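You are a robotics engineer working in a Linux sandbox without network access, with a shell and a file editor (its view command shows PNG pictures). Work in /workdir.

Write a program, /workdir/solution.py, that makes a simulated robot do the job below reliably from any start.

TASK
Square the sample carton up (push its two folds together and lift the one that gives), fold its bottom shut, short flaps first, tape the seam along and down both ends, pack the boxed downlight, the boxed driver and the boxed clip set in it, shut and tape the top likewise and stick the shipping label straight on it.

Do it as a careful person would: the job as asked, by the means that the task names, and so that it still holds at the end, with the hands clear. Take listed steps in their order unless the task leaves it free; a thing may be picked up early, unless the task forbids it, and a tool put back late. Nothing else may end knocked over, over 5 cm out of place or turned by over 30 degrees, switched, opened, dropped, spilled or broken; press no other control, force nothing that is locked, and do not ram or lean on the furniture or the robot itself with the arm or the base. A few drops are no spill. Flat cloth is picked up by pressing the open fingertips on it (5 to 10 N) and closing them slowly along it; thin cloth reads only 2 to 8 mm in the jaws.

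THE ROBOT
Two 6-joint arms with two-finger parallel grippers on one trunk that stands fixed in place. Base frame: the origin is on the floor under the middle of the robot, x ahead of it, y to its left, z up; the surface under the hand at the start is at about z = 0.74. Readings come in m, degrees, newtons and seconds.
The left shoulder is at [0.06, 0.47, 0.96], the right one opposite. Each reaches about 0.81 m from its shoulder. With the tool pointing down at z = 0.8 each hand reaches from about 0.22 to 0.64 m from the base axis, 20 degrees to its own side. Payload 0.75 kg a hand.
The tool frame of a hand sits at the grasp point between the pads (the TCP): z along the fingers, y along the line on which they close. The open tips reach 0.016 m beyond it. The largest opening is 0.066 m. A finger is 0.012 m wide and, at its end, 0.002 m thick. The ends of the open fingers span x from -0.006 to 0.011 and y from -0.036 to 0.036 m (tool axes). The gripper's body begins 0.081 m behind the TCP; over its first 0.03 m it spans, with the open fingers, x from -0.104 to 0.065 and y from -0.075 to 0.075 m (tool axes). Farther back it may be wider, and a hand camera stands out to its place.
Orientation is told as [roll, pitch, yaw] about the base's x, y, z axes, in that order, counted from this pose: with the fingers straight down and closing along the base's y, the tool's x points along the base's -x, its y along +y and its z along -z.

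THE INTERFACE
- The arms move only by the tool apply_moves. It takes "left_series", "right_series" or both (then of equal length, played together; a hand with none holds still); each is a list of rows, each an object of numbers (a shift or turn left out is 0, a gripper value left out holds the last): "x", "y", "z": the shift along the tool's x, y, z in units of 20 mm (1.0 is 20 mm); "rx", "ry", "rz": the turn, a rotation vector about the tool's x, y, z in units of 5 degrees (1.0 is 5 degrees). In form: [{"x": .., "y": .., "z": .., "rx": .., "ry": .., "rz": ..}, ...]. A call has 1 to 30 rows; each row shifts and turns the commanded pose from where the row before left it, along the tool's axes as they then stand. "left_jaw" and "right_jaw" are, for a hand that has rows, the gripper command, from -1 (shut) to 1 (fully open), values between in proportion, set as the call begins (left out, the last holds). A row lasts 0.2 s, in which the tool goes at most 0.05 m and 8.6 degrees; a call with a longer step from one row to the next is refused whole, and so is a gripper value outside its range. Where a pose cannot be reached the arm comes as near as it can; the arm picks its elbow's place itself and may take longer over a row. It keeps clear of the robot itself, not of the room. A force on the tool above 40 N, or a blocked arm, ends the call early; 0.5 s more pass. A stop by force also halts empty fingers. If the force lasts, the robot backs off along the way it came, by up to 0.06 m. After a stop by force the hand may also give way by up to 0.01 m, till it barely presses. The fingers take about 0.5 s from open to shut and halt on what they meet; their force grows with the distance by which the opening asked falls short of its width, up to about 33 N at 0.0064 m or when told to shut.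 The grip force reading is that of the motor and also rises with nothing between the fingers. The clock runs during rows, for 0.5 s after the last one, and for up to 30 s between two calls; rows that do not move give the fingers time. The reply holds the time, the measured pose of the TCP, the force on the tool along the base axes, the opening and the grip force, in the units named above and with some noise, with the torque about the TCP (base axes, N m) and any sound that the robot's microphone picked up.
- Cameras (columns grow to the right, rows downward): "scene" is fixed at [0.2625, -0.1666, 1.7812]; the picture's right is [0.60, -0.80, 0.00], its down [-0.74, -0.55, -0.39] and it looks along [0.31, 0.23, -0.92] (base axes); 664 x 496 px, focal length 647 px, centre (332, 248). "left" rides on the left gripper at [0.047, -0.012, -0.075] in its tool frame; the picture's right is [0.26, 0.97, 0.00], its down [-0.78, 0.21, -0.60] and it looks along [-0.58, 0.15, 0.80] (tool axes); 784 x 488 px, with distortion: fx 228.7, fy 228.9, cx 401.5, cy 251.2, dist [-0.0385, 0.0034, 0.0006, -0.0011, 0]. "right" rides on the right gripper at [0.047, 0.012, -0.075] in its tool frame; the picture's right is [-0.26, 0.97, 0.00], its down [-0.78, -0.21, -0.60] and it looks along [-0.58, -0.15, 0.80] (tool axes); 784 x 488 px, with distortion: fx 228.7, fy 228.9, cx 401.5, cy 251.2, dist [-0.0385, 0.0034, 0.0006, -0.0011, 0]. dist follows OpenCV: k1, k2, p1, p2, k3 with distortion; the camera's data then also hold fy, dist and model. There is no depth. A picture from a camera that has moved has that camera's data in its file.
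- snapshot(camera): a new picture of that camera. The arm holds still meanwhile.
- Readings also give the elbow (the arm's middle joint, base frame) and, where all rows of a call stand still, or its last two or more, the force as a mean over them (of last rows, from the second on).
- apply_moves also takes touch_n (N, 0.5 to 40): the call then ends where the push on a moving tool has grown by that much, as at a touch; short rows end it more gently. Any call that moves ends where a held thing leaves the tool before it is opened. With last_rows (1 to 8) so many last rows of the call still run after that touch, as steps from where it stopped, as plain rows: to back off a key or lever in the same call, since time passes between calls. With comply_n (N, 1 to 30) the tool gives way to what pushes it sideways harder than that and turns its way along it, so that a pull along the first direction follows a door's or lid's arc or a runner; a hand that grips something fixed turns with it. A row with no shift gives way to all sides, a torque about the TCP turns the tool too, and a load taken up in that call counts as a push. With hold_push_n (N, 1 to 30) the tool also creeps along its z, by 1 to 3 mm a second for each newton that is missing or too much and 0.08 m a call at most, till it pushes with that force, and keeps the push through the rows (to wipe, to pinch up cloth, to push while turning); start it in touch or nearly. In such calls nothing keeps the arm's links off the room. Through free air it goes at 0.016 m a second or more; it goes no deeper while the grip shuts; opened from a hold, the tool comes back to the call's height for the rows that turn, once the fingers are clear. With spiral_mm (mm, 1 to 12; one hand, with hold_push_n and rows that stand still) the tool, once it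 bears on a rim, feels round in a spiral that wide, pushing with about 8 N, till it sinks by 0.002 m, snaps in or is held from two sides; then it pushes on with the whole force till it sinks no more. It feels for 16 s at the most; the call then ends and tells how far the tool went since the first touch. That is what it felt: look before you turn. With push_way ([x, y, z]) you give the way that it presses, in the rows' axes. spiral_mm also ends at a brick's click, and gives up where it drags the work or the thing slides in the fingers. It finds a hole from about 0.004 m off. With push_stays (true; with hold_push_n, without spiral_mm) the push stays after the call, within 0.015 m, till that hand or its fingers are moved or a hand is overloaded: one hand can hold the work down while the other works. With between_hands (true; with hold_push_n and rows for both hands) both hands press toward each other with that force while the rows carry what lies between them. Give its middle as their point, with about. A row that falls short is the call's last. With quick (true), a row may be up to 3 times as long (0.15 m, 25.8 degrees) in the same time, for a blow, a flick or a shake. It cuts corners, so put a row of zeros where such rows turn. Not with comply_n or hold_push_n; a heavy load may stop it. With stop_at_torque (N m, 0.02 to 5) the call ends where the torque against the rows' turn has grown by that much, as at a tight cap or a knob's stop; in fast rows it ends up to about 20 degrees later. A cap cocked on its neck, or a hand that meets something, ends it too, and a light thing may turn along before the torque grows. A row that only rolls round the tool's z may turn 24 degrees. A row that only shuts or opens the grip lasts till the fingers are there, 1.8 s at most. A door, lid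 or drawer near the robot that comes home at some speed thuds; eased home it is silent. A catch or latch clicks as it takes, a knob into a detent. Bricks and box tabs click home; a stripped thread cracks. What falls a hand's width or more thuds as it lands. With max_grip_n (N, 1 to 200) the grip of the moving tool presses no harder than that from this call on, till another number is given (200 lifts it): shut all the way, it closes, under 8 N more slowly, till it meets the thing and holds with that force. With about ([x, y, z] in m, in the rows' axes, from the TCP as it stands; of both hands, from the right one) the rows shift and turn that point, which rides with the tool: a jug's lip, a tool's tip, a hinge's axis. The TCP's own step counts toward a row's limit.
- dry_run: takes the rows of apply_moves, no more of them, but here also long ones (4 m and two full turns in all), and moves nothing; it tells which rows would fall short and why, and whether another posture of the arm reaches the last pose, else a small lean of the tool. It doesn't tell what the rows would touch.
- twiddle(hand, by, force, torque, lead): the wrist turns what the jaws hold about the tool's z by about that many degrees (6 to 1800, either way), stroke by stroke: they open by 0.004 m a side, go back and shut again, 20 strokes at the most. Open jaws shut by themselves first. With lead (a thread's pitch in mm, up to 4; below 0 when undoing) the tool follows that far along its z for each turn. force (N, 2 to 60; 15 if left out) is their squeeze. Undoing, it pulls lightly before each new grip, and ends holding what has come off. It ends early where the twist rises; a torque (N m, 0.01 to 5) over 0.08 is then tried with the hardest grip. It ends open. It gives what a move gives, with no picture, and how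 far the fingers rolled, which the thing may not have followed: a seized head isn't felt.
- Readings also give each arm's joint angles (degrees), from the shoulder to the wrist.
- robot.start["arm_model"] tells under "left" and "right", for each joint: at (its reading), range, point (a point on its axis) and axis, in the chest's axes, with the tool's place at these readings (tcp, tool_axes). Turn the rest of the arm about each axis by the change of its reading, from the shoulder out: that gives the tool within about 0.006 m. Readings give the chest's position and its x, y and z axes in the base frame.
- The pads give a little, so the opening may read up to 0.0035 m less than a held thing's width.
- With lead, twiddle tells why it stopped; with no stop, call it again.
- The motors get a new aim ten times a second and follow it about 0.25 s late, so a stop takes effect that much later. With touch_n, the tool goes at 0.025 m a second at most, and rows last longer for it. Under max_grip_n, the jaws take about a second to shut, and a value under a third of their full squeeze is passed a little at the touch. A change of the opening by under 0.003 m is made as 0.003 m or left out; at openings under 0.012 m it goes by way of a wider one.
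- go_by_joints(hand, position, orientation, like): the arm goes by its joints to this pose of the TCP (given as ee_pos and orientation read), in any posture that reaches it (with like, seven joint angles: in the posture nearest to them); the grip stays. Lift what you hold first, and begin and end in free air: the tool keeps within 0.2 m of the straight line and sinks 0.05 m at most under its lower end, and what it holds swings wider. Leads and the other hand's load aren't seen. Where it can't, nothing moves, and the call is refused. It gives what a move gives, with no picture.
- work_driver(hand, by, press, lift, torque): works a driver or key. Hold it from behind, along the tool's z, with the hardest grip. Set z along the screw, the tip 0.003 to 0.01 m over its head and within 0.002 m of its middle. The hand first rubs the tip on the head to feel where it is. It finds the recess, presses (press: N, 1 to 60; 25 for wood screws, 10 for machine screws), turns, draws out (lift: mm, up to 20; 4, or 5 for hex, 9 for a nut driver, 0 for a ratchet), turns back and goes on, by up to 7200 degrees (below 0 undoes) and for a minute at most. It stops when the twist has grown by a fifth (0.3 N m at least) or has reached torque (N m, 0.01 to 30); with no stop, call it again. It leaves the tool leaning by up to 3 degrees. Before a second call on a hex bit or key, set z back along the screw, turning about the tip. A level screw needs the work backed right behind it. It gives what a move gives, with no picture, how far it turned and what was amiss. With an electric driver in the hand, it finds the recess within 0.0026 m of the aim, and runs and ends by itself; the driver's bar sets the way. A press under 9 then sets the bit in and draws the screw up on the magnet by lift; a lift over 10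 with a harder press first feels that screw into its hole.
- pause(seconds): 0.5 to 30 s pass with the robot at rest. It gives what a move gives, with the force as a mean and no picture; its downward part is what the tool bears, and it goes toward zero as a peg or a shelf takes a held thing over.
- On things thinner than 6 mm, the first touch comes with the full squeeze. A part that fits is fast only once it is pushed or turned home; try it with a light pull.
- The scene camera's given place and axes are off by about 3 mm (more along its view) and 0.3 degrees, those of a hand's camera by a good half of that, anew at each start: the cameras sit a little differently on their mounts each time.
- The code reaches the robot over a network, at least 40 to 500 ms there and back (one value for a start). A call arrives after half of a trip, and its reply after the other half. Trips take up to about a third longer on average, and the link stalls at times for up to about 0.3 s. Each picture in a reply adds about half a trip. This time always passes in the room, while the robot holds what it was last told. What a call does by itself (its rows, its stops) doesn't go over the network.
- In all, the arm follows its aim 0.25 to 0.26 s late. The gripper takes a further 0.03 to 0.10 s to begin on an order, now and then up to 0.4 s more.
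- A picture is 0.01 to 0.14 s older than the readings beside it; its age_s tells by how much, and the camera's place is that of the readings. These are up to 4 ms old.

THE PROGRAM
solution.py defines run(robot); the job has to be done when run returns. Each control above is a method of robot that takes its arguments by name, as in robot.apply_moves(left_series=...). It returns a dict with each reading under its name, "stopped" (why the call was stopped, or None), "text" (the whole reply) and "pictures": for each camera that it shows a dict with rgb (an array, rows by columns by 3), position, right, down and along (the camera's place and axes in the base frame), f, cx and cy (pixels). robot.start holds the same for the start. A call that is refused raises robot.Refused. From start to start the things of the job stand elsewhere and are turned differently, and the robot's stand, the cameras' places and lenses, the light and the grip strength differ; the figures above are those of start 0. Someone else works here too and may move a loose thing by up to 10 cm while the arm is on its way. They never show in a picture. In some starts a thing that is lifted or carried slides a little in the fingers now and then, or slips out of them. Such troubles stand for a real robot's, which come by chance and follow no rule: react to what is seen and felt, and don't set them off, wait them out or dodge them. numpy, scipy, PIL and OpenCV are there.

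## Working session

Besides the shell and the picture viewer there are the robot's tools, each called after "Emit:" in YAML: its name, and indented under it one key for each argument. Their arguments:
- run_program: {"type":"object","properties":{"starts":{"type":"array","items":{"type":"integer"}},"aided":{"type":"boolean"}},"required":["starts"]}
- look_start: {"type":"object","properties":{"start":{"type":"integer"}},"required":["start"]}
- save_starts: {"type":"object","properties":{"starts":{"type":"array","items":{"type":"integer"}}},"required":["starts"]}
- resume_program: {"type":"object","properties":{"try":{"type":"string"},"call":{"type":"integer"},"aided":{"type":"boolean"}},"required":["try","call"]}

Start 0 reads:
time_s: 0.0
left_ee_pos: [0.3441, 0.2385, 1.0537]
left_orientation: [0.7, 0.8, -0.1]
left_wrist_force: [-0.7, 0.2, -0.8]
left_ft_torque: [-0.02, 0.02, 0.01]
left_opening: 0.066
left_grip_force: 0.1
left_joint angles: [39.2, 2.0, 0.0, 88.7, 0.0, 90.3, 39.0]
left_elbow: [0.1151, 0.426, 1.258]
right_ee_pos: [0.3467, -0.0592, 1.0042]
right_orientation: [-1.1, 0.8, 0.3]
right_wrist_force: [0.2, 0.6, 0.0]
right_ft_torque: [0.03, -0.08, -0.03]
right_opening: 0.066
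right_grip_force: 0.1
right_joint angles: [55.1, 31.3, 0.0, 55.2, 0.1, 94.9, 54.7]
right_elbow: [0.178, -0.301, 1.1859]
chest position: [-0.0001, 0.0, 0.9599]
chest axes: [[1.0, -0.0002, 0.0], [0.0002, 1.0, 0.0], [0.0, 0.0, 1.0]]
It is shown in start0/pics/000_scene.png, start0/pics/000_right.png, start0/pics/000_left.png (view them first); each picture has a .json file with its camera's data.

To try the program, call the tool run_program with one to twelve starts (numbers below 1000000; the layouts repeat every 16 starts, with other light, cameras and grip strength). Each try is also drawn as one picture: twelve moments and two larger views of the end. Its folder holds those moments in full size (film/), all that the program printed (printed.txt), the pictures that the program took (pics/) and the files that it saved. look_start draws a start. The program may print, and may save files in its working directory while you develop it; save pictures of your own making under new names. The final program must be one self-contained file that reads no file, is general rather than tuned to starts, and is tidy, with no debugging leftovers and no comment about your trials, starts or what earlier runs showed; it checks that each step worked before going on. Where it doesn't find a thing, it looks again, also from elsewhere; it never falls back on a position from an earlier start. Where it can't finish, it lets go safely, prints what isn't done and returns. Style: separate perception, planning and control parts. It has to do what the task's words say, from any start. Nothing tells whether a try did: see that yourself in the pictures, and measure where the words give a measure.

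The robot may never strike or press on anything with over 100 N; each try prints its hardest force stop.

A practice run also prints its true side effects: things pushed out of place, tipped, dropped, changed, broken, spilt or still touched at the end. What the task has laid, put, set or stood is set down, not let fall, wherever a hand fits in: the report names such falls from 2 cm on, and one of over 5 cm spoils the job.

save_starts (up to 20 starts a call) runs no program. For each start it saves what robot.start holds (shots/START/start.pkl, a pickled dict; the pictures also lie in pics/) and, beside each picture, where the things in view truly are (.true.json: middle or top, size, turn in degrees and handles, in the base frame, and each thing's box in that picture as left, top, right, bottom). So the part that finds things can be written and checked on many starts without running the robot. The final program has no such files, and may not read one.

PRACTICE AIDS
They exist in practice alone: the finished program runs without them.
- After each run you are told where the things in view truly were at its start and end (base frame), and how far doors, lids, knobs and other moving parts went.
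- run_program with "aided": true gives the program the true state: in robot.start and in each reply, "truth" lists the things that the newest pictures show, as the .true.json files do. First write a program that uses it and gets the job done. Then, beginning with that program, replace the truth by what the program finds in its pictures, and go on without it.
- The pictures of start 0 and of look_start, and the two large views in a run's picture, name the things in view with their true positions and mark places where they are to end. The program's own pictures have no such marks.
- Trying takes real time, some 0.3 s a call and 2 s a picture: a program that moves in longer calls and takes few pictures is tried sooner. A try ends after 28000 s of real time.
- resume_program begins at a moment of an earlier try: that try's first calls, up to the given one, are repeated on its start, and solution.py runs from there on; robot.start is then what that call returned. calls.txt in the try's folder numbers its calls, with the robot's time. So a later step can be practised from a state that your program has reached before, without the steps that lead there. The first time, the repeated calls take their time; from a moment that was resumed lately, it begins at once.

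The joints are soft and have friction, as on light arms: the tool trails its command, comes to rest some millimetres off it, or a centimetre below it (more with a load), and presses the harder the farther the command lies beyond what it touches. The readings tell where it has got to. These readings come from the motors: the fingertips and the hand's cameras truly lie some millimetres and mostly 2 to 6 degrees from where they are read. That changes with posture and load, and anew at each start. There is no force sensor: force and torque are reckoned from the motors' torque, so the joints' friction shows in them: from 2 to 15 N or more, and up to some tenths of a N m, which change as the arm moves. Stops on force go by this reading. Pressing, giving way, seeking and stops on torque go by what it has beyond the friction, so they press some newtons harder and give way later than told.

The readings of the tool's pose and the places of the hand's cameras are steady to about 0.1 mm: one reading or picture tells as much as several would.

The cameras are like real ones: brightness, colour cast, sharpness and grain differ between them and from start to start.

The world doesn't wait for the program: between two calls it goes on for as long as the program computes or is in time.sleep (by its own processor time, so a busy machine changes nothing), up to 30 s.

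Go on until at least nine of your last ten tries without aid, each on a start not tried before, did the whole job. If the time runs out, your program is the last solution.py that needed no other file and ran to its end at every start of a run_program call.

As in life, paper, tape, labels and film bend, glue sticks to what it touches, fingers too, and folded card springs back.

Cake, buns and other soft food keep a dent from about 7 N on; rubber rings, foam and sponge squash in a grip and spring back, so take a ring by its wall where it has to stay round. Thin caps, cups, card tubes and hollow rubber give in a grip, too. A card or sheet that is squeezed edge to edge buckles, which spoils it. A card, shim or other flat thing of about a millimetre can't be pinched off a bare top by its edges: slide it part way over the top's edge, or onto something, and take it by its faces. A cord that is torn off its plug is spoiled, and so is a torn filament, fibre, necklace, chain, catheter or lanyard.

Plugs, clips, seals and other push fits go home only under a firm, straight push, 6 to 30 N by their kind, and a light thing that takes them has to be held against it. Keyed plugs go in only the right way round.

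```bash
cd /workdir; ls -laR . | head -60; for f in start0/pics/*.json; do echo $f; cat $f; echo; done; nproc; free -g; python3 -V
```

```text
.:
total 16
drwxr-xr-x  4 agent agent 4096 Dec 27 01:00 .
drwxr-xr-x 22 root  root  4096 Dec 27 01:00 ..
drwxr-xr-x  2 agent agent 4096 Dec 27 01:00 pics
drwxr-xr-x  3 agent agent 4096 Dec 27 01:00 start0

./pics:
total 8
drwxr-xr-x 2 agent agent 4096 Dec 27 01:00 .
drwxr-xr-x 4 agent agent 4096 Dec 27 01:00 ..

./start0:
total 12
drwxr-xr-x 3 agent agent 4096 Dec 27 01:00 .
drwxr-xr-x 4 agent agent 4096 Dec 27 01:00 ..
drwxr-xr-x 2 agent agent 4096 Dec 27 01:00 pics

./start0/pics:
total 1608
drwxr-xr-x 2 agent agent   4096 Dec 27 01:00 .
drwxr-xr-x 3 agent agent   4096 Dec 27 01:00 ..
-rw-r--r-- 1 agent agent    277 Jan  1  1970 000_left.json
-rw-r--r-- 1 agent agent 457429 Jan  1  1970 000_left.png
-rw-r--r-- 1 agent agent    278 Jan  1  1970 000_right.json
-rw-r--r-- 1 agent agent 585189 Jan  1  1970 000_right.png
-rw-r--r-- 1 agent agent    198 Jan  1  1970 000_scene.json
-rw-r--r-- 1 agent agent 579453 Jan  1  1970 000_scene.png
start0/pics/000_left.json
{"position": [0.2983, 0.2249, 1.1294], "right": [-0.2539, 0.9671, 0.0165], "down": [0.7844, 0.1959, 0.5885], "along": [0.5659, 0.1625, -0.8083], "f": 228.7, "cx": 401.5, "cy": 251.2, "fy": 228.9, "dist": [-0.0385, 0.0034, 0.0006, -0.0011, 0], "model": "radial", "age_s": 0.032}
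start0/pics/000_right.json
{"position": [0.3006, -0.0462, 1.0807], "right": [0.2515, 0.9676, -0.0213], "down": [0.7847, -0.191, 0.5897], "along": [0.5665, -0.165, -0.8073], "f": 228.7, "cx": 401.5, "cy": 251.2, "fy": 228.9, "dist": [-0.0385, 0.0034, 0.0006, -0.0011, 0], "model": "radial", "age_s": 0.042}
start0/pics/000_scene.json
{"position": [0.2625, -0.1666, 1.7812], "right": [0.5999, -0.8001, 0.0], "down": [-0.7372, -0.5527, -0.3887], "along": [0.311, 0.2332, -0.9214], "f": 647.2, "cx": 332.0, "cy": 248.0, "age_s": 0.064}
2
               total        used        free      shared  buff/cache   available
Mem:               3           0           3           0           0           3
Swap:              0           0           0
Python 3.13.15
```

View /workdir/start0/pics/000_scene.png

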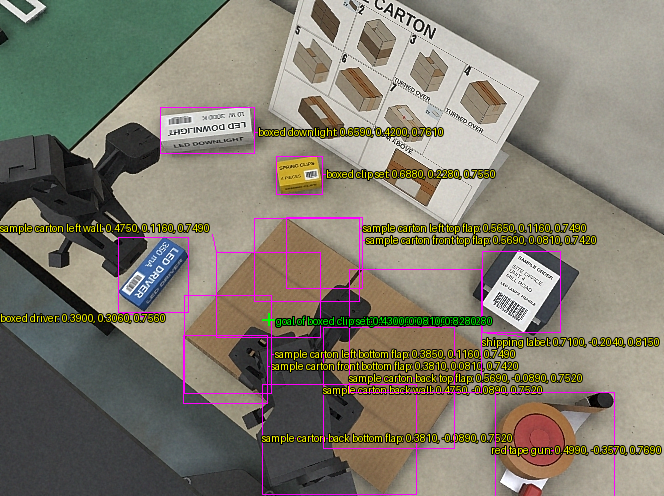

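View /workdir/start0/pics/000_right.png

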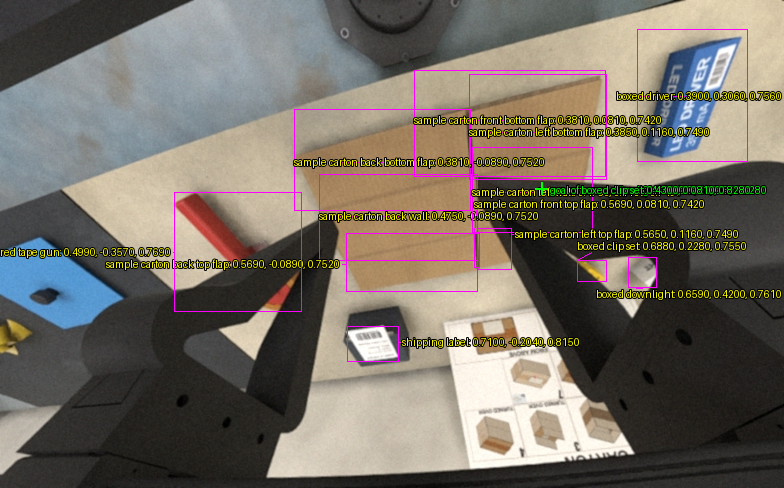

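View /workdir/start0/pics/000_left.png

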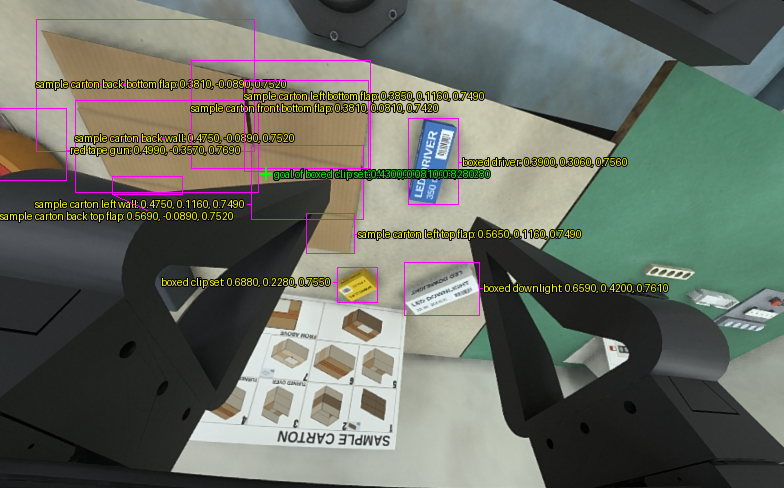

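Emit:
save_starts:
  starts: [0,1,2,3,4,5,6,7,8,9,10,11,12,13,14,15]

```text
shots/0: start.pkl, pics/000_scene.true.json, pics/000_right.true.json, pics/000_left.true.json
shots/1: start.pkl, pics/000_scene.true.json, pics/000_right.true.json, pics/000_left.true.json
shots/2: start.pkl, pics/000_scene.true.json, pics/000_right.true.json, pics/000_left.true.json
shots/3: start.pkl, pics/000_scene.true.json, pics/000_right.true.json, pics/000_left.true.json
shots/4: start.pkl, pics/000_scene.true.json, pics/000_right.true.json, pics/000_left.true.json
shots/5: start.pkl, pics/000_scene.true.json, pics/000_right.true.json, pics/000_left.true.json
shots/6: start.pkl, pics/000_scene.true.json, pics/000_right.true.json, pics/000_left.true.json
shots/7: start.pkl, pics/000_scene.true.json, pics/000_right.true.json, pics/000_left.true.json
shots/8: start.pkl, pics/000_scene.true.json, pics/000_right.true.json, pics/000_left.true.json
shots/9: start.pkl, pics/000_scene.true.json, pics/000_right.true.json, pics/000_left.true.json
shots/10: start.pkl, pics/000_scene.true.json, pics/000_right.true.json, pics/000_left.true.json
shots/11: start.pkl, pics/000_scene.true.json, pics/000_right.true.json, pics/000_left.true.json
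shots/12: start.pkl, pics/000_scene.true.json, pics/000_right.true.json, pics/000_left.true.json
shots/13: start.pkl, pics/000_scene.true.json, pics/000_right.true.json, pics/000_left.true.json
shots/14: start.pkl, pics/000_scene.true.json, pics/000_right.true.json, pics/000_left.true.json
shots/15: start.pkl, pics/000_scene.true.json, pics/000_right.true.json, pics/000_left.true.json
```

```bash
cd /workdir; ls -R shots | head -40; cat shots/0/pics/*scene*.true.json
```

```text
shots:
0
1
10
11
12
13
14
15
2
3
4
5
6
7
8
9

shots/0:
pics
start.pkl

shots/0/pics:
000_left.json
000_left.png
000_left.true.json
000_right.json
000_right.png
000_right.true.json
000_scene.json
000_scene.png
000_scene.true.json

shots/1:
pics
start.pkl

shots/1/pics:
000_left.json
000_left.png
{"time_s": 0.0, "things": [{"name": "boxed downlight", "centre": [0.659, 0.42, 0.761], "size": [0.165, 0.055, 0.042], "yaw": 134.0, "tilt": 0, "foot_top_z": [0.74, 0.782], "box": [160, 107, 254, 153]}, {"name": "sample carton inside", "top": [0.43, 0.081, 0.828], "size": [0.228, 0.158], "yaw": -90.0}, {"name": "boxed driver", "centre": [0.39, 0.306, 0.756], "size": [0.12, 0.046, 0.032], "yaw": -177.0, "tilt": 0, "foot_top_z": [0.74, 0.772], "box": [118, 237, 188, 312]}, {"name": "boxed clip set", "centre": [0.688, 0.228, 0.755], "size": [0.075, 0.05, 0.03], "yaw": -43.0, "tilt": 0, "foot_top_z": [0.74, 0.77], "box": [276, 156, 322, 194]}, {"name": "shipping label", "centre": [0.71, -0.204, 0.815], "size": [0.076, 0.114, 0.0], "yaw": -90.0, "tilt": 0, "foot_top_z": [0.814, 0.816], "box": [482, 251, 560, 332]}, {"name": "sample carton back bottom flap", "centre": [0.381, -0.089, 0.752], "handles": [[0.346, -0.128, 0.752]], "moves": "turns", "axis": [0.0, -1.0, 0.0], "pivot": [0.424, -0.089, 0.752], "now":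 0.0, "shut_open": [90.0, 0.0], "box": [262, 384, 416, 494]}, {"name": "sample carton back wall", "centre": [0.475, -0.089, 0.752], "moves": "turns", "axis": [-1.0, 0.0, 0.0], "pivot": [0.475, -0.209, 0.75], "now": 178.0, "shut_open": [90.0, 0.0], "box": [323, 327, 454, 448]}, {"name": "sample carton front bottom flap", "centre": [0.381, 0.081, 0.742], "handles": [[0.346, 0.12, 0.742]], "moves": "turns", "axis": [0.0, 1.0, 0.0], "pivot": [0.424, 0.081, 0.742], "now": 0.0, "shut_open": [90.0, 0.0], "box": [183, 335, 267, 403]}, {"name": "sample carton left bottom flap", "centre": [0.385, 0.116, 0.749], "handles": [[0.35, 0.089, 0.75]], "moves": "turns", "axis": [0.0, -1.0, 0.03], "pivot": [0.428, 0.116, 0.749], "now": 0.0, "shut_open": [90.0, 0.0], "box": [184, 295, 271, 393]}, {"name": "sample carton left wall", "centre": [0.475, 0.116, 0.749], "moves": "turns", "axis": [-1.0, 0.0, 0.0], "pivot": [0.475, 0.031, 0.75], "now": 2.0, "shut_open": [90.0, 0.0], "box": [216, 252, 320, 337]}, {"name": "sample carton back top flap", "centre": [0.569, -0.089, 0.752], "handles": [[0.604, -0.089, 0.752]], "moves": "turns", "axis": [0.0, 1.0, 0.0], "pivot": [0.526, -0.089, 0.752], "now": 0.0, "shut_open": [90.0, 0.0], "box": [349, 269, 481, 392]}, {"name": "sample carton front top flap", "centre": [0.569, 0.081, 0.742], "handles": [[0.604, 0.081, 0.742]], "moves": "turns", "axis": [0.0, -1.0, 0.0], "pivot": [0.526, 0.081, 0.742], "now": 0.0, "shut_open": [90.0, 0.0], "box": [286, 217, 362, 288]}, {"name": "sample carton left top flap", "centre": [0.565, 0.116, 0.749], "handles": [[0.6, 0.116, 0.749]], "moves": "turns", "axis": [0.0, 1.0, -0.03], "pivot": [0.522, 0.116, 0.749], "now": 0.0, "shut_open": [90.0, 0.0], "box": [254, 218, 359, 301]}, {"name": "red tape gun", "centre": [0.499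, -0.357, 0.769], "size": [0.307, 0.125, 0.058], "yaw": 5.0, "tilt": 0, "foot_top_z": [0.74, 0.798], "handles": [[0.407, -0.382, 0.769]], "box": [495, 392, 614, 496]}]}
```

```bash
cd /workdir; cat > show_true.py <<'E'
import json,sys,glob
for s in range(16):
    T={}
    for c in ['scene','left','right']:
        for t in json.load(open(f'shots/{s}/pics/000_{c}.true.json'))['things']:
            T.setdefault(t['name'],t)
    print('---',s)
    for n,t in T.items():
        if 'flap' in n and s>1: continue
        print('  ',n,{k:v for k,v in t.items() if k not in('name','box','moves','tilt')})
E
python3 show_true.py
python3 -c "
import pickle
d=pickle.load(open('shots/0/start.pkl','rb'))
for k,v in d.items():
    if k!='pictures': print(k,repr(v))
print({k:list(v.keys()) for k,v in d['pictures'].items()})
"
```

```text
--- 0
   boxed downlight {'centre': [0.659, 0.42, 0.761], 'size': [0.165, 0.055, 0.042], 'yaw': 134.0, 'foot_top_z': [0.74, 0.782]}
   sample carton inside {'top': [0.43, 0.081, 0.828], 'size': [0.228, 0.158], 'yaw': -90.0}
   boxed driver {'centre': [0.39, 0.306, 0.756], 'size': [0.12, 0.046, 0.032], 'yaw': -177.0, 'foot_top_z': [0.74, 0.772]}
   boxed clip set {'centre': [0.688, 0.228, 0.755], 'size': [0.075, 0.05, 0.03], 'yaw': -43.0, 'foot_top_z': [0.74, 0.77]}
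   shipping label {'centre': [0.71, -0.204, 0.815], 'size': [0.076, 0.114, 0.0], 'yaw': -90.0, 'foot_top_z': [0.814, 0.816]}
   sample carton back bottom flap {'centre': [0.381, -0.089, 0.752], 'handles': [[0.346, -0.128, 0.752]], 'axis': [0.0, -1.0, 0.0], 'pivot': [0.424, -0.089, 0.752], 'now': 0.0, 'shut_open': [90.0, 0.0]}
   sample carton back wall {'centre': [0.475, -0.089, 0.752], 'axis': [-1.0, 0.0, 0.0], 'pivot': [0.475, -0.209, 0.75], 'now': 178.0, 'shut_open': [90.0, 0.0]}
   sample carton front bottom flap {'centre': [0.381, 0.081, 0.742], 'handles': [[0.346, 0.12, 0.742]], 'axis': [0.0, 1.0, 0.0], 'pivot': [0.424, 0.081, 0.742], 'now': 0.0, 'shut_open': [90.0, 0.0]}
   sample carton left bottom flap {'centre': [0.385, 0.116, 0.749], 'handles': [[0.35, 0.089, 0.75]], 'axis': [0.0, -1.0, 0.03], 'pivot': [0.428, 0.116, 0.749], 'now': 0.0, 'shut_open': [90.0, 0.0]}
   sample carton left wall {'centre': [0.475, 0.116, 0.749], 'axis': [-1.0, 0.0, 0.0], 'pivot': [0.475, 0.031, 0.75], 'now': 2.0, 'shut_open': [90.0, 0.0]}
   sample carton back top flap {'centre': [0.569, -0.089, 0.752], 'handles': [[0.604, -0.089, 0.752]], 'axis': [0.0, 1.0, 0.0], 'pivot': [0.526, -0.089, 0.752], 'now': 0.0, 'shut_open': [90.0, 0.0]}
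   sample carton front top flap {'centre': [0.569, 0.081, 0.742], 'handles': [[0.604, 0.081, 0.742]], 'axis': [0.0, -1.0, 0.0], 'pivot': [0.526, 0.081, 0.742], 'now': 0.0, 'shut_open': [90.0, 0.0]}
   sample carton left top flap {'centre': [0.565, 0.116, 0.749], 'handles': [[0.6, 0.116, 0.749]], 'axis': [0.0, 1.0, -0.03], 'pivot': [0.522, 0.116, 0.749], 'now': 0.0, 'shut_open': [90.0, 0.0]}
   red tape gun {'centre': [0.499, -0.357, 0.769], 'size': [0.307, 0.125, 0.058], 'yaw': 5.0, 'foot_top_z': [0.74, 0.798], 'handles': [[0.407, -0.382, 0.769]]}
--- 1
   sample carton {'centre': [0.471, 0.014, 0.742], 'size': [0.24, 0.101, 0.004], 'yaw': -125.0, 'foot_top_z': [0.74, 0.743]}
   boxed downlight {'centre': [0.456, 0.383, 0.761], 'size': [0.165, 0.055, 0.042], 'yaw': -96.0, 'foot_top_z': [0.74, 0.782]}
   sample carton inside {'top': [0.434, 0.04, 0.828], 'size': [0.228, 0.158], 'yaw': -125.0}
   boxed driver {'centre': [0.34, 0.224, 0.756], 'size': [0.12, 0.046, 0.032], 'yaw': 52.0, 'foot_top_z': [0.74, 0.772]}
   boxed clip set {'centre': [0.237, 0.282, 0.755], 'size': [0.075, 0.05, 0.03], 'yaw': -101.0, 'foot_top_z': [0.74, 0.77]}
   shipping label {'centre': [0.686, -0.228, 0.815], 'size': [0.076, 0.114, 0.0], 'yaw': -74.0, 'foot_top_z': [0.814, 0.816]}
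   sample carton back bottom flap {'centre': [0.296, -0.071, 0.752], 'handles': [[0.245, -0.083, 0.752]], 'axis': [-0.57, -0.82, 0.0], 'pivot': [0.332, -0.096, 0.752], 'now': 0.0, 'shut_open': [90.0, 0.0]}
   sample carton right bottom flap {'centre': [0.279, -0.102, 0.745], 'handles': [[0.266, -0.06, 0.744]], 'axis': [0.57, 0.82, -0.03], 'pivot': [0.315, -0.127, 0.745], 'now': -0.0, 'shut_open': [90.0, 0.0]}
   sample carton left bottom flap {'centre': [0.417, 0.094, 0.749], 'handles': [[0.373, 0.092, 0.75]], 'axis': [-0.57, -0.82, 0.03], 'pivot': [0.452, 0.07, 0.749], 'now': 0.0, 'shut_open': [90.0, 0.0]}
   sample carton back wall {'centre': [0.373, -0.125, 0.752], 'axis': [-0.82, 0.57, 0.0], 'pivot': [0.304, -0.223, 0.75], 'now': 178.0, 'shut_open': [90.0, 0.0]}
   sample carton front bottom flap {'centre': [0.394, 0.068, 0.742], 'handles': [[0.388, 0.12, 0.742]], 'axis': [0.57, 0.82, 0.0], 'pivot': [0.429, 0.043, 0.742], 'now': 0.0, 'shut_open': [90.0, 0.0]}
   sample carton back top flap {'centre': [0.45, -0.179, 0.752], 'handles': [[0.478, -0.199, 0.752]], 'axis': [0.57, 0.82, 0.0], 'pivot': [0.414, -0.154, 0.752], 'now': 0.0, 'shut_open': [90.0, 0.0]}
   sample carton left wall {'centre': [0.491, 0.043, 0.749], 'axis': [-0.82, 0.57, 0.0], 'pivot': [0.442, -0.027, 0.75], 'now': 2.0, 'shut_open': [90.0, 0.0]}
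   sample carton front top flap {'centre': [0.547, -0.04, 0.742], 'handles': [[0.576, -0.06, 0.742]], 'axis': [-0.57, -0.82, 0.0], 'pivot': [0.512, -0.015, 0.742], 'now': 0.0, 'shut_open': [90.0, 0.0]}
   sample carton left top flap {'centre': [0.564, -0.009, 0.749], 'handles': [[0.593, -0.029, 0.749]], 'axis': [0.57, 0.82, -0.03], 'pivot': [0.529, 0.016, 0.749], 'now': 0.0, 'shut_open': [90.0, 0.0]}
--- 2
   sample carton {'centre': [0.375, -0.019, 0.742], 'size': [0.24, 0.101, 0.004], 'yaw': -90.0, 'foot_top_z': [0.74, 0.743]}
   boxed downlight {'centre': [0.459, 0.278, 0.761], 'size': [0.165, 0.055, 0.042], 'yaw': -105.0, 'foot_top_z': [0.74, 0.782]}
   sample carton inside {'top': [0.33, -0.019, 0.828], 'size': [0.228, 0.158], 'yaw': -90.0}
   boxed driver {'centre': [0.582, -0.021, 0.756], 'size': [0.12, 0.046, 0.032], 'yaw': 45.0, 'foot_top_z': [0.74, 0.772]}
   boxed clip set {'centre': [0.221, 0.209, 0.755], 'size': [0.075, 0.05, 0.03], 'yaw': -92.0, 'foot_top_z': [0.74, 0.77]}
   shipping label {'centre': [0.61, -0.304, 0.815], 'size': [0.076, 0.114, 0.0], 'yaw': -90.0, 'foot_top_z': [0.814, 0.816]}
   sample carton left wall {'centre': [0.375, 0.016, 0.749], 'axis': [-1.0, 0.0, 0.0], 'pivot': [0.375, -0.069, 0.75], 'now': 2.0, 'shut_open': [90.0, 0.0]}
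   sample carton back wall {'centre': [0.375, -0.189, 0.752], 'axis': [-1.0, 0.0, 0.0], 'pivot': [0.375, -0.309, 0.75], 'now': 178.0, 'shut_open': [90.0, 0.0]}
   leaflet {'centre': [0.764, 0.056, 0.873], 'size': [0.42, 0.193, 0.265], 'yaw': -90.0, 'foot_top_z': [0.74, 1.005]}
   red tape gun {'centre': [0.399, -0.457, 0.769], 'size': [0.307, 0.125, 0.058], 'yaw': 5.0, 'foot_top_z': [0.74, 0.798], 'handles': [[0.307, -0.482, 0.769]]}
--- 3
   sample carton {'centre': [0.375, -0.019, 0.742], 'size': [0.24, 0.101, 0.004], 'yaw': -90.0, 'foot_top_z': [0.74, 0.743]}
   boxed downlight {'centre': [0.511, 0.307, 0.761], 'size': [0.165, 0.055, 0.042], 'yaw': -18.0, 'foot_top_z': [0.74, 0.782]}
   sample carton inside {'top': [0.33, -0.019, 0.828], 'size': [0.228, 0.158], 'yaw': -90.0}
   boxed driver {'centre': [0.406, 0.17, 0.756], 'size': [0.12, 0.046, 0.032], 'yaw': 120.0, 'foot_top_z': [0.74, 0.772]}
   boxed clip set {'centre': [0.256, 0.273, 0.755], 'size': [0.075, 0.05, 0.03], 'yaw': -83.0, 'foot_top_z': [0.74, 0.77]}
   shipping label {'centre': [0.61, -0.304, 0.815], 'size': [0.076, 0.114, 0.0], 'yaw': -90.0, 'foot_top_z': [0.814, 0.816]}
   sample carton back wall {'centre': [0.375, -0.189, 0.752], 'axis': [-1.0, 0.0, 0.0], 'pivot': [0.375, -0.309, 0.75], 'now': 178.0, 'shut_open': [90.0, 0.0]}
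   sample carton left wall {'centre': [0.375, 0.016, 0.749], 'axis': [-1.0, 0.0, 0.0], 'pivot': [0.375, -0.069, 0.75], 'now': 2.0, 'shut_open': [90.0, 0.0]}
   red tape gun {'centre': [0.399, -0.457, 0.769], 'size': [0.307, 0.125, 0.058], 'yaw': 5.0, 'foot_top_z': [0.74, 0.798], 'handles': [[0.307, -0.482, 0.769]]}
   label feeder {'centre': [0.636, -0.304, 0.777], 'size': [0.12, 0.118, 0.075], 'yaw': -90.0, 'foot_top_z': [0.74, 0.815]}
--- 4
   boxed downlight {'centre': [0.493, 0.248, 0.761], 'size': [0.165, 0.055, 0.042], 'yaw': -69.0, 'foot_top_z': [0.74, 0.782]}
   sample carton inside {'top': [0.35, -0.021, 0.828], 'size': [0.228, 0.158], 'yaw': -96.0}
   boxed driver {'centre': [0.589, 0.053, 0.756], 'size': [0.12, 0.046, 0.032], 'yaw': 93.0, 'foot_top_z': [0.74, 0.772]}
   boxed clip set {'centre': [0.275, 0.23, 0.755], 'size': [0.075, 0.05, 0.03], 'yaw': 177.0, 'foot_top_z': [0.74, 0.77]}
   shipping label {'centre': [0.584, -0.246, 0.815], 'size': [0.076, 0.114, 0.0], 'yaw': -89.0, 'foot_top_z': [0.814, 0.816]}
   sample carton back wall {'centre': [0.376, -0.195, 0.752], 'axis': [-0.99, 0.11, 0.0], 'pivot': [0.363, -0.314, 0.75], 'now': 178.0, 'shut_open': [90.0, 0.0]}
   sample carton left wall {'centre': [0.398, 0.009, 0.749], 'axis': [-0.99, 0.11, 0.0], 'pivot': [0.389, -0.075, 0.75], 'now': 2.0, 'shut_open': [90.0, 0.0]}
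   label feeder {'centre': [0.61, -0.246, 0.777], 'size': [0.12, 0.118, 0.075], 'yaw': -89.0, 'foot_top_z': [0.74, 0.815]}
   red tape gun {'centre': [0.456, -0.438, 0.769], 'size': [0.307, 0.125, 0.058], 'yaw': 6.0, 'foot_top_z': [0.74, 0.798], 'handles': [[0.365, -0.466, 0.769]]}
--- 5
   sample carton {'centre': [0.375, 0.131, 0.742], 'size': [0.24, 0.101, 0.004], 'yaw': -90.0, 'foot_top_z': [0.74, 0.743]}
   boxed downlight {'centre': [0.588, 0.186, 0.761], 'size': [0.165, 0.055, 0.042], 'yaw': -106.0, 'foot_top_z': [0.74, 0.782]}
   sample carton inside {'top': [0.33, 0.131, 0.828], 'size': [0.228, 0.158], 'yaw': -90.0}
   boxed driver {'centre': [0.493, 0.364, 0.756], 'size': [0.12, 0.046, 0.032], 'yaw': 97.0, 'foot_top_z': [0.74, 0.772]}
   boxed clip set {'centre': [0.281, 0.358, 0.755], 'size': [0.075, 0.05, 0.03], 'yaw': -4.0, 'foot_top_z': [0.74, 0.77]}
   shipping label {'centre': [0.61, -0.154, 0.815], 'size': [0.076, 0.114, 0.0], 'yaw': -90.0, 'foot_top_z': [0.814, 0.816]}
   sample carton back wall {'centre': [0.375, -0.039, 0.752], 'axis': [-1.0, 0.0, 0.0], 'pivot': [0.375, -0.159, 0.75], 'now': 178.0, 'shut_open': [90.0, 0.0]}
   sample carton left wall {'centre': [0.375, 0.166, 0.749], 'axis': [-1.0, 0.0, 0.0], 'pivot': [0.375, 0.081, 0.75], 'now': 2.0, 'shut_open': [90.0, 0.0]}
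   red tape gun {'centre': [0.399, -0.307, 0.769], 'size': [0.307, 0.125, 0.058], 'yaw': 5.0, 'foot_top_z': [0.74, 0.798], 'handles': [[0.307, -0.332, 0.769]]}
   label feeder {'centre': [0.636, -0.154, 0.777], 'size': [0.12, 0.118, 0.075], 'yaw': -90.0, 'foot_top_z': [0.74, 0.815]}
--- 6
   sample carton {'centre': [0.425, -0.069, 0.742], 'size': [0.24, 0.101, 0.004], 'yaw': -90.0, 'foot_top_z': [0.74, 0.743]}
   boxed downlight {'centre': [0.558, 0.236, 0.761], 'size': [0.165, 0.055, 0.042], 'yaw': 100.0, 'foot_top_z': [0.74, 0.782]}
   sample carton inside {'top': [0.38, -0.069, 0.828], 'size': [0.228, 0.158], 'yaw': -90.0}
   boxed driver {'centre': [0.455, 0.196, 0.756], 'size': [0.12, 0.046, 0.032], 'yaw': -94.0, 'foot_top_z': [0.74, 0.772]}
   boxed clip set {'centre': [0.348, 0.267, 0.755], 'size': [0.075, 0.05, 0.03], 'yaw': -172.0, 'foot_top_z': [0.74, 0.77]}
   shipping label {'centre': [0.66, -0.354, 0.815], 'size': [0.076, 0.114, 0.0], 'yaw': -90.0, 'foot_top_z': [0.814, 0.816]}
   sample carton back wall {'centre': [0.425, -0.239, 0.752], 'axis': [-1.0, 0.0, 0.0], 'pivot': [0.425, -0.359, 0.75], 'now': 178.0, 'shut_open': [90.0, 0.0]}
   sample carton left wall {'centre': [0.425, -0.034, 0.749], 'axis': [-1.0, 0.0, 0.0], 'pivot': [0.425, -0.119, 0.75], 'now': 2.0, 'shut_open': [90.0, 0.0]}
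--- 7
   sample carton {'centre': [0.407, -0.105, 0.742], 'size': [0.24, 0.101, 0.004], 'yaw': -85.0, 'foot_top_z': [0.74, 0.743]}
   boxed downlight {'centre': [0.489, 0.127, 0.761], 'size': [0.165, 0.055, 0.042], 'yaw': 63.0, 'foot_top_z': [0.74, 0.782]}
   sample carton inside {'top': [0.362, -0.109, 0.828], 'size': [0.228, 0.158], 'yaw': -85.0}
   boxed driver {'centre': [0.293, 0.184, 0.756], 'size': [0.12, 0.046, 0.032], 'yaw': -12.0, 'foot_top_z': [0.74, 0.772]}
   boxed clip set {'centre': [0.301, 0.083, 0.755], 'size': [0.075, 0.05, 0.03], 'yaw': -99.0, 'foot_top_z': [0.74, 0.77]}
   shipping label {'centre': [0.67, -0.392, 0.815], 'size': [0.076, 0.114, 0.0], 'yaw': -99.0, 'foot_top_z': [0.814, 0.816]}
   sample carton left wall {'centre': [0.404, -0.07, 0.749], 'axis': [-1.0, -0.08, 0.0], 'pivot': [0.411, -0.155, 0.75], 'now': 2.0, 'shut_open': [90.0, 0.0]}
   sample carton back wall {'centre': [0.421, -0.275, 0.752], 'axis': [-1.0, -0.08, 0.0], 'pivot': [0.431, -0.394, 0.75], 'now': 178.0, 'shut_open': [90.0, 0.0]}
--- 8
   sample carton {'centre': [0.391, -0.049, 0.742], 'size': [0.24, 0.101, 0.004], 'yaw': -79.0, 'foot_top_z': [0.74, 0.743]}
   boxed downlight {'centre': [0.553, 0.284, 0.761], 'size': [0.165, 0.055, 0.042], 'yaw': 2.0, 'foot_top_z': [0.74, 0.782]}
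   sample carton inside {'top': [0.347, -0.058, 0.828], 'size': [0.228, 0.158], 'yaw': -79.0}
   boxed driver {'centre': [0.575, 0.043, 0.756], 'size': [0.12, 0.046, 0.032], 'yaw': -52.0, 'foot_top_z': [0.74, 0.772]}
   boxed clip set {'centre': [0.278, 0.346, 0.755], 'size': [0.075, 0.05, 0.03], 'yaw': -19.0, 'foot_top_z': [0.74, 0.77]}
   shipping label {'centre': [0.628, -0.265, 0.815], 'size': [0.076, 0.114, 0.0], 'yaw': -97.0, 'foot_top_z': [0.814, 0.816]}
   sample carton back wall {'centre': [0.423, -0.216, 0.752], 'axis': [-0.98, -0.18, 0.0], 'pivot': [0.445, -0.334, 0.75], 'now': 178.0, 'shut_open': [90.0, 0.0]}
   sample carton left wall {'centre': [0.385, -0.015, 0.749], 'axis': [-0.98, -0.18, 0.0], 'pivot': [0.4, -0.098, 0.75], 'now': 2.0, 'shut_open': [90.0, 0.0]}
   label feeder {'centre': [0.653, -0.268, 0.777], 'size': [0.12, 0.118, 0.075], 'yaw': -97.0, 'foot_top_z': [0.74, 0.815]}
   red tape gun {'centre': [0.489, -0.484, 0.769], 'size': [0.307, 0.125, 0.058], 'yaw': -8.0, 'foot_top_z': [0.74, 0.798], 'handles': [[0.394, -0.488, 0.769]]}
--- 9
   sample carton {'centre': [0.375, -0.019, 0.742], 'size': [0.24, 0.101, 0.004], 'yaw': -90.0, 'foot_top_z': [0.74, 0.743]}
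   boxed downlight {'centre': [0.545, 0.195, 0.761], 'size': [0.165, 0.055, 0.042], 'yaw': -158.0, 'foot_top_z': [0.74, 0.782]}
   sample carton inside {'top': [0.33, -0.019, 0.828], 'size': [0.228, 0.158], 'yaw': -90.0}
   boxed driver {'centre': [0.396, 0.333, 0.756], 'size': [0.12, 0.046, 0.032], 'yaw': -171.0, 'foot_top_z': [0.74, 0.772]}
   boxed clip set {'centre': [0.391, 0.218, 0.755], 'size': [0.075, 0.05, 0.03], 'yaw': 64.0, 'foot_top_z': [0.74, 0.77]}
   shipping label {'centre': [0.61, -0.304, 0.815], 'size': [0.076, 0.114, 0.0], 'yaw': -90.0, 'foot_top_z': [0.814, 0.816]}
   sample carton back wall {'centre': [0.375, -0.189, 0.752], 'axis': [-1.0, 0.0, 0.0], 'pivot': [0.375, -0.309, 0.75], 'now': 178.0, 'shut_open': [90.0, 0.0]}
   sample carton left wall {'centre': [0.375, 0.016, 0.749], 'axis': [-1.0, 0.0, 0.0], 'pivot': [0.375, -0.069, 0.75], 'now': 2.0, 'shut_open': [90.0, 0.0]}
   leaflet {'centre': [0.764, 0.056, 0.873], 'size': [0.42, 0.193, 0.265], 'yaw': -90.0, 'foot_top_z': [0.74, 1.005]}
   label feeder {'centre': [0.636, -0.304, 0.777], 'size': [0.12, 0.118, 0.075], 'yaw': -90.0, 'foot_top_z': [0.74, 0.815]}
--- 10
   sample carton {'centre': [0.474, -0.017, 0.742], 'size': [0.24, 0.101, 0.004], 'yaw': -97.0, 'foot_top_z': [0.74, 0.743]}
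   boxed downlight {'centre': [0.457, 0.318, 0.761], 'size': [0.165, 0.055, 0.042], 'yaw': -152.0, 'foot_top_z': [0.74, 0.782]}
   sample carton inside {'top': [0.43, -0.012, 0.828], 'size': [0.228, 0.158], 'yaw': -97.0}
   boxed driver {'centre': [0.287, 0.178, 0.756], 'size': [0.12, 0.046, 0.032], 'yaw': -74.0, 'foot_top_z': [0.74, 0.772]}
   boxed clip set {'centre': [0.296, 0.343, 0.755], 'size': [0.075, 0.05, 0.03], 'yaw': 62.0, 'foot_top_z': [0.74, 0.77]}
   shipping label {'centre': [0.635, -0.247, 0.815], 'size': [0.076, 0.114, 0.0], 'yaw': -100.0, 'foot_top_z': [0.814, 0.816]}
   sample carton back wall {'centre': [0.454, -0.186, 0.752], 'axis': [-0.99, 0.12, 0.0], 'pivot': [0.44, -0.305, 0.75], 'now': 178.0, 'shut_open': [90.0, 0.0]}
   sample carton left wall {'centre': [0.478, 0.018, 0.749], 'axis': [-0.99, 0.12, 0.0], 'pivot': [0.468, -0.067, 0.75], 'now': 2.0, 'shut_open': [90.0, 0.0]}
   label feeder {'centre': [0.661, -0.252, 0.777], 'size': [0.12, 0.118, 0.075], 'yaw': -100.0, 'foot_top_z': [0.74, 0.815]}
--- 11
   sample carton {'centre': [0.378, 0.009, 0.742], 'size': [0.24, 0.101, 0.004], 'yaw': -102.0, 'foot_top_z': [0.74, 0.743]}
   boxed downlight {'centre': [0.495, 0.324, 0.761], 'size': [0.165, 0.055, 0.042], 'yaw': -60.0, 'foot_top_z': [0.74, 0.782]}
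   sample carton inside {'top': [0.334, 0.018, 0.828], 'size': [0.228, 0.158], 'yaw': -102.0}
   boxed driver {'centre': [0.305, 0.422, 0.756], 'size': [0.12, 0.046, 0.032], 'yaw': 6.0, 'foot_top_z': [0.74, 0.772]}
   boxed clip set {'centre': [0.321, 0.292, 0.755], 'size': [0.075, 0.05, 0.03], 'yaw': -37.0, 'foot_top_z': [0.74, 0.77]}
   shipping label {'centre': [0.66, -0.255, 0.815], 'size': [0.076, 0.114, 0.0], 'yaw': -91.0, 'foot_top_z': [0.814, 0.816]}
   sample carton back wall {'centre': [0.343, -0.158, 0.752], 'axis': [-0.98, 0.21, 0.0], 'pivot': [0.318, -0.275, 0.75], 'now': 178.0, 'shut_open': [90.0, 0.0]}
   sample carton left wall {'centre': [0.385, 0.043, 0.749], 'axis': [-0.98, 0.21, 0.0], 'pivot': [0.367, -0.04, 0.75], 'now': 2.0, 'shut_open': [90.0, 0.0]}
   leaflet {'centre': [0.727, 0.136, 0.873], 'size': [0.42, 0.193, 0.265], 'yaw': -86.0, 'foot_top_z': [0.74, 1.005]}
   red tape gun {'centre': [0.428, -0.428, 0.769], 'size': [0.307, 0.125, 0.058], 'yaw': -16.0, 'foot_top_z': [0.74, 0.798], 'handles': [[0.334, -0.419, 0.769]]}
--- 12
   sample carton {'centre': [0.427, -0.102, 0.742], 'size': [0.24, 0.101, 0.004], 'yaw': -88.0, 'foot_top_z': [0.74, 0.743]}
   boxed downlight {'centre': [0.651, 0.137, 0.761], 'size': [0.165, 0.055, 0.042], 'yaw': 67.0, 'foot_top_z': [0.74, 0.782]}
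   sample carton inside {'top': [0.382, -0.104, 0.828], 'size': [0.228, 0.158], 'yaw': -88.0}
   boxed driver {'centre': [0.413, 0.124, 0.756], 'size': [0.12, 0.046, 0.032], 'yaw': 97.0, 'foot_top_z': [0.74, 0.772]}
   boxed clip set {'centre': [0.547, 0.334, 0.755], 'size': [0.075, 0.05, 0.03], 'yaw': 90.0, 'foot_top_z': [0.74, 0.77]}
   shipping label {'centre': [0.713, -0.28, 0.815], 'size': [0.076, 0.114, 0.0], 'yaw': -70.0, 'foot_top_z': [0.814, 0.816]}
   sample carton left wall {'centre': [0.425, -0.067, 0.749], 'axis': [-1.0, -0.04, 0.0], 'pivot': [0.429, -0.152, 0.75], 'now': 2.0, 'shut_open': [90.0, 0.0]}
   sample carton back wall {'centre': [0.433, -0.272, 0.752], 'axis': [-1.0, -0.04, 0.0], 'pivot': [0.437, -0.392, 0.75], 'now': 178.0, 'shut_open': [90.0, 0.0]}
--- 13
   sample carton {'centre': [0.35, -0.073, 0.742], 'size': [0.24, 0.101, 0.004], 'yaw': -103.0, 'foot_top_z': [0.74, 0.743]}
   boxed downlight {'centre': [0.545, 0.239, 0.761], 'size': [0.165, 0.055, 0.042], 'yaw': 69.0, 'foot_top_z': [0.74, 0.782]}
   sample carton inside {'top': [0.306, -0.063, 0.828], 'size': [0.228, 0.158], 'yaw': -103.0}
   boxed driver {'centre': [0.356, 0.312, 0.756], 'size': [0.12, 0.046, 0.032], 'yaw': 36.0, 'foot_top_z': [0.74, 0.772]}
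   boxed clip set {'centre': [0.263, 0.189, 0.755], 'size': [0.075, 0.05, 0.03], 'yaw': -166.0, 'foot_top_z': [0.74, 0.77]}
   shipping label {'centre': [0.723, -0.276, 0.815], 'size': [0.076, 0.114, 0.0], 'yaw': -102.0, 'foot_top_z': [0.814, 0.816]}
   sample carton back wall {'centre': [0.312, -0.239, 0.752], 'axis': [-0.98, 0.22, 0.0], 'pivot': [0.285, -0.356, 0.75], 'now': 178.0, 'shut_open': [90.0, 0.0]}
   sample carton left wall {'centre': [0.357, -0.039, 0.749], 'axis': [-0.98, 0.22, 0.0], 'pivot': [0.339, -0.122, 0.75], 'now': 2.0, 'shut_open': [90.0, 0.0]}
   red tape gun {'centre': [0.482, -0.422, 0.769], 'size': [0.307, 0.125, 0.058], 'yaw': 10.0, 'foot_top_z': [0.74, 0.798], 'handles': [[0.393, -0.455, 0.769]]}
--- 14
   sample carton {'centre': [0.413, -0.025, 0.742], 'size': [0.24, 0.101, 0.004], 'yaw': -68.0, 'foot_top_z': [0.74, 0.743]}
   boxed downlight {'centre': [0.536, 0.162, 0.761], 'size': [0.165, 0.055, 0.042], 'yaw': -4.0, 'foot_top_z': [0.74, 0.782]}
   sample carton inside {'top': [0.372, -0.041, 0.828], 'size': [0.228, 0.158], 'yaw': -68.0}
   boxed driver {'centre': [0.61, 0.044, 0.756], 'size': [0.12, 0.046, 0.032], 'yaw': -107.0, 'foot_top_z': [0.74, 0.772]}
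   boxed clip set {'centre': [0.585, 0.306, 0.755], 'size': [0.075, 0.05, 0.03], 'yaw': -115.0, 'foot_top_z': [0.74, 0.77]}
   shipping label {'centre': [0.68, -0.275, 0.815], 'size': [0.076, 0.114, 0.0], 'yaw': -115.0, 'foot_top_z': [0.814, 0.816]}
   sample carton left wall {'centre': [0.4, 0.008, 0.749], 'axis': [-0.93, -0.38, 0.0], 'pivot': [0.432, -0.071, 0.75], 'now': 2.0, 'shut_open': [90.0, 0.0]}
   sample carton back wall {'centre': [0.477, -0.182, 0.752], 'axis': [-0.93, -0.38, 0.0], 'pivot': [0.522, -0.293, 0.75], 'now': 178.0, 'shut_open': [90.0, 0.0]}
   lens carrier {'centre': [0.395, 0.882, 0.746], 'size': [0.137, 0.027, 0.013], 'yaw': -86.0, 'foot_top_z': [0.74, 0.753]}
   red tape gun {'centre': [0.371, -0.417, 0.769], 'size': [0.307, 0.125, 0.058], 'yaw': 6.0, 'foot_top_z': [0.74, 0.798], 'handles': [[0.28, -0.444, 0.769]]}
--- 15
   sample carton {'centre': [0.441, 0.066, 0.742], 'size': [0.24, 0.101, 0.004], 'yaw': -95.0, 'foot_top_z': [0.74, 0.743]}
   boxed downlight {'centre': [0.574, 0.36, 0.761], 'size': [0.165, 0.055, 0.042], 'yaw': 77.0, 'foot_top_z': [0.74, 0.782]}
   sample carton inside {'top': [0.396, 0.07, 0.828], 'size': [0.228, 0.158], 'yaw': -95.0}
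   boxed driver {'centre': [0.454, 0.29, 0.756], 'size': [0.12, 0.046, 0.032], 'yaw': -92.0, 'foot_top_z': [0.74, 0.772]}
   boxed clip set {'centre': [0.341, 0.255, 0.755], 'size': [0.075, 0.05, 0.03], 'yaw': 166.0, 'foot_top_z': [0.74, 0.77]}
   shipping label {'centre': [0.705, -0.274, 0.815], 'size': [0.076, 0.114, 0.0], 'yaw': -112.0, 'foot_top_z': [0.814, 0.816]}
   sample carton back wall {'centre': [0.426, -0.103, 0.752], 'axis': [-1.0, 0.09, 0.0], 'pivot': [0.415, -0.222, 0.75], 'now': 178.0, 'shut_open': [90.0, 0.0]}
   sample carton left wall {'centre': [0.444, 0.101, 0.749], 'axis': [-1.0, 0.09, 0.0], 'pivot': [0.436, 0.017, 0.75], 'now': 2.0, 'shut_open': [90.0, 0.0]}
   red tape gun {'centre': [0.443, -0.366, 0.769], 'size': [0.307, 0.125, 0.058], 'yaw': 8.0, 'foot_top_z': [0.74, 0.798], 'handles': [[0.353, -0.397, 0.769]]}
stopped None
text 'time_s: 0.0\nleft_ee_pos: [0.3441, 0.2385, 1.0537]\nleft_orientation: [0.7, 0.8, -0.1]\nleft_wrist_force: [-0.7, 0.2, -0.8]\nleft_ft_torque: [-0.02, 0.02, 0.01]\nleft_opening: 0.066\nleft_grip_force: 0.1\nleft_joint angles: [39.2, 2.0, 0.0, 88.7, 0.0, 90.3, 39.0]\nleft_elbow: [0.1151, 0.426, 1.258]\nright_ee_pos: [0.3467, -0.0592, 1.0042]\nright_orientation: [-1.1, 0.8, 0.3]\nright_wrist_force: [0.2, 0.6, 0.0]\nright_ft_torque: [0.03, -0.08, -0.03]\nright_opening: 0.066\nright_grip_force: 0.1\nright_joint angles: [55.1, 31.3, 0.0, 55.2, 0.1, 94.9, 54.7]\nright_elbow: [0.178, -0.301, 1.1859]\nchest position: [-0.0001, 0.0, 0.9599]\nchest axes: [[1.0, -0.0002, 0.0], [0.0002, 1.0, 0.0], [0.0, 0.0, 1.0]]'
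time_s 0.0
left_ee_pos [0.3441, 0.2385, 1.0537]
left_orientation [0.7, 0.8, -0.1]
left_wrist_force [-0.7, 0.2, -0.8]
left_ft_torque [-0.02, 0.02, 0.01]
left_opening 0.066
left_grip_force 0.1
left_joint angles [39.2, 2.0, 0.0, 88.7, 0.0, 90.3, 39.0]
left_elbow [0.1151, 0.426, 1.258]
right_ee_pos [0.3467, -0.0592, 1.0042]
right_orientation [-1.1, 0.8, 0.3]
right_wrist_force [0.2, 0.6, 0.0]
right_ft_torque [0.03, -0.08, -0.03]
right_opening 0.066
right_grip_force 0.1
right_joint angles [55.1, 31.3, 0.0, 55.2, 0.1, 94.9, 54.7]
right_elbow [0.178, -0.301, 1.1859]
chest position [-0.0001, 0.0, 0.9599]
chest axes [[1.0, -0.0002, 0.0], [0.0002, 1.0, 0.0], [0.0, 0.0, 1.0]]
arm_model {'left': {'at': [39.17, 2.05, 0.0, 88.75, -0.02, 90.34, 39.04], 'range': [[-175.0, 175.0], [-104.0, 70.0], [0.0, 0.0], [2.0, 178.0], [-175.0, 175.0], [-105.0, 126.0], [-175.0, 175.0]], 'point': [[0.06, 0.47, -0.048], [0.06, 0.47, 0.0], [0.06, 0.47, 0.0], [0.1144, 0.4256, 0.2977], [0.2695, 0.2993, 0.2949], [0.347, 0.2362, 0.2935], [0.3454, 0.2375, 0.1888]], 'axis': [[0.0, 0.0, -1.0], [0.6317, 0.7752, 0.0], [0.0, 0.0, 0.0], [0.6317, 0.7752, 0.0], [-0.7752, 0.6316, 0.0139], [0.6317, 0.7752, 0.0003], [0.0152, -0.0127, 0.9998]], 'slides': [False, False, False, False, False, False, False], 'tcp': [0.344, 0.2387, 0.0938], 'tool_axes': [[-0.9999, 0.0014, 0.0144], [0.0016, 0.9999, 0.0127], [-0.0144, 0.0127, -0.9998]]}, 'right': {'at': [55.07, 31.26, 0.0, 55.22, 0.06, 94.91, 54.75], 'range': [[-175.0, 175.0], [-104.0, 70.0], [0.0, 0.0], [2.0, 178.0], [-175.0, 175.0], [-105.0, 126.0], [-175.0, 175.0]], 'point': [[0.06, -0.47, -0.0481], [0.06, -0.47, 0.0], [0.06, -0.47, 0.0], [0.1783, -0.3006, 0.2255], [0.2926, -0.137, 0.2378], [0.3497, -0.0551, 0.244], [0.3482, -0.0571, 0.1393]], 'axis': [[0.0, 0.0, 1.0], [-0.8199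, 0.5725, 0.0], [0.0, 0.0, 0.0], [-0.8199, 0.5725, 0.0], [0.5714, 0.8183, 0.0614], [-0.8199, 0.5725, 0.0011], [-0.0147, -0.0192, -0.9997]], 'slides': [False, False, False, False, False, False, False], 'tcp': [0.3468, -0.059, 0.0443], 'tool_axes': [[-0.9999, -0.0048, 0.014], [-0.0051, 0.9998, -0.0191], [-0.0139, -0.0192, -0.9997]]}}
{'scene': ['position', 'right', 'down', 'along', 'f', 'cx', 'cy', 'age_s', 'rgb'], 'right': ['position', 'right', 'down', 'along', 'f', 'cx', 'cy', 'fy', 'dist', 'model', 'age_s', 'rgb'], 'left': ['position', 'right', 'down', 'along', 'f', 'cx', 'cy', 'fy', 'dist', 'model', 'age_s', 'rgb']}
```

```bash
cd /workdir; python3 -c "
from PIL import Image
for k in range(2):
    im=Image.new('RGB',(664*3,496*3))
    for i in range(8):
        s=k*8+i
        im.paste(Image.open(f'shots/{s}/pics/000_scene.png'),((i%3)*664,(i//3)*496))
    im.save(f'pics/all{k}.png')
"; pip list 2>/dev/null
```

```text
(no output)
```

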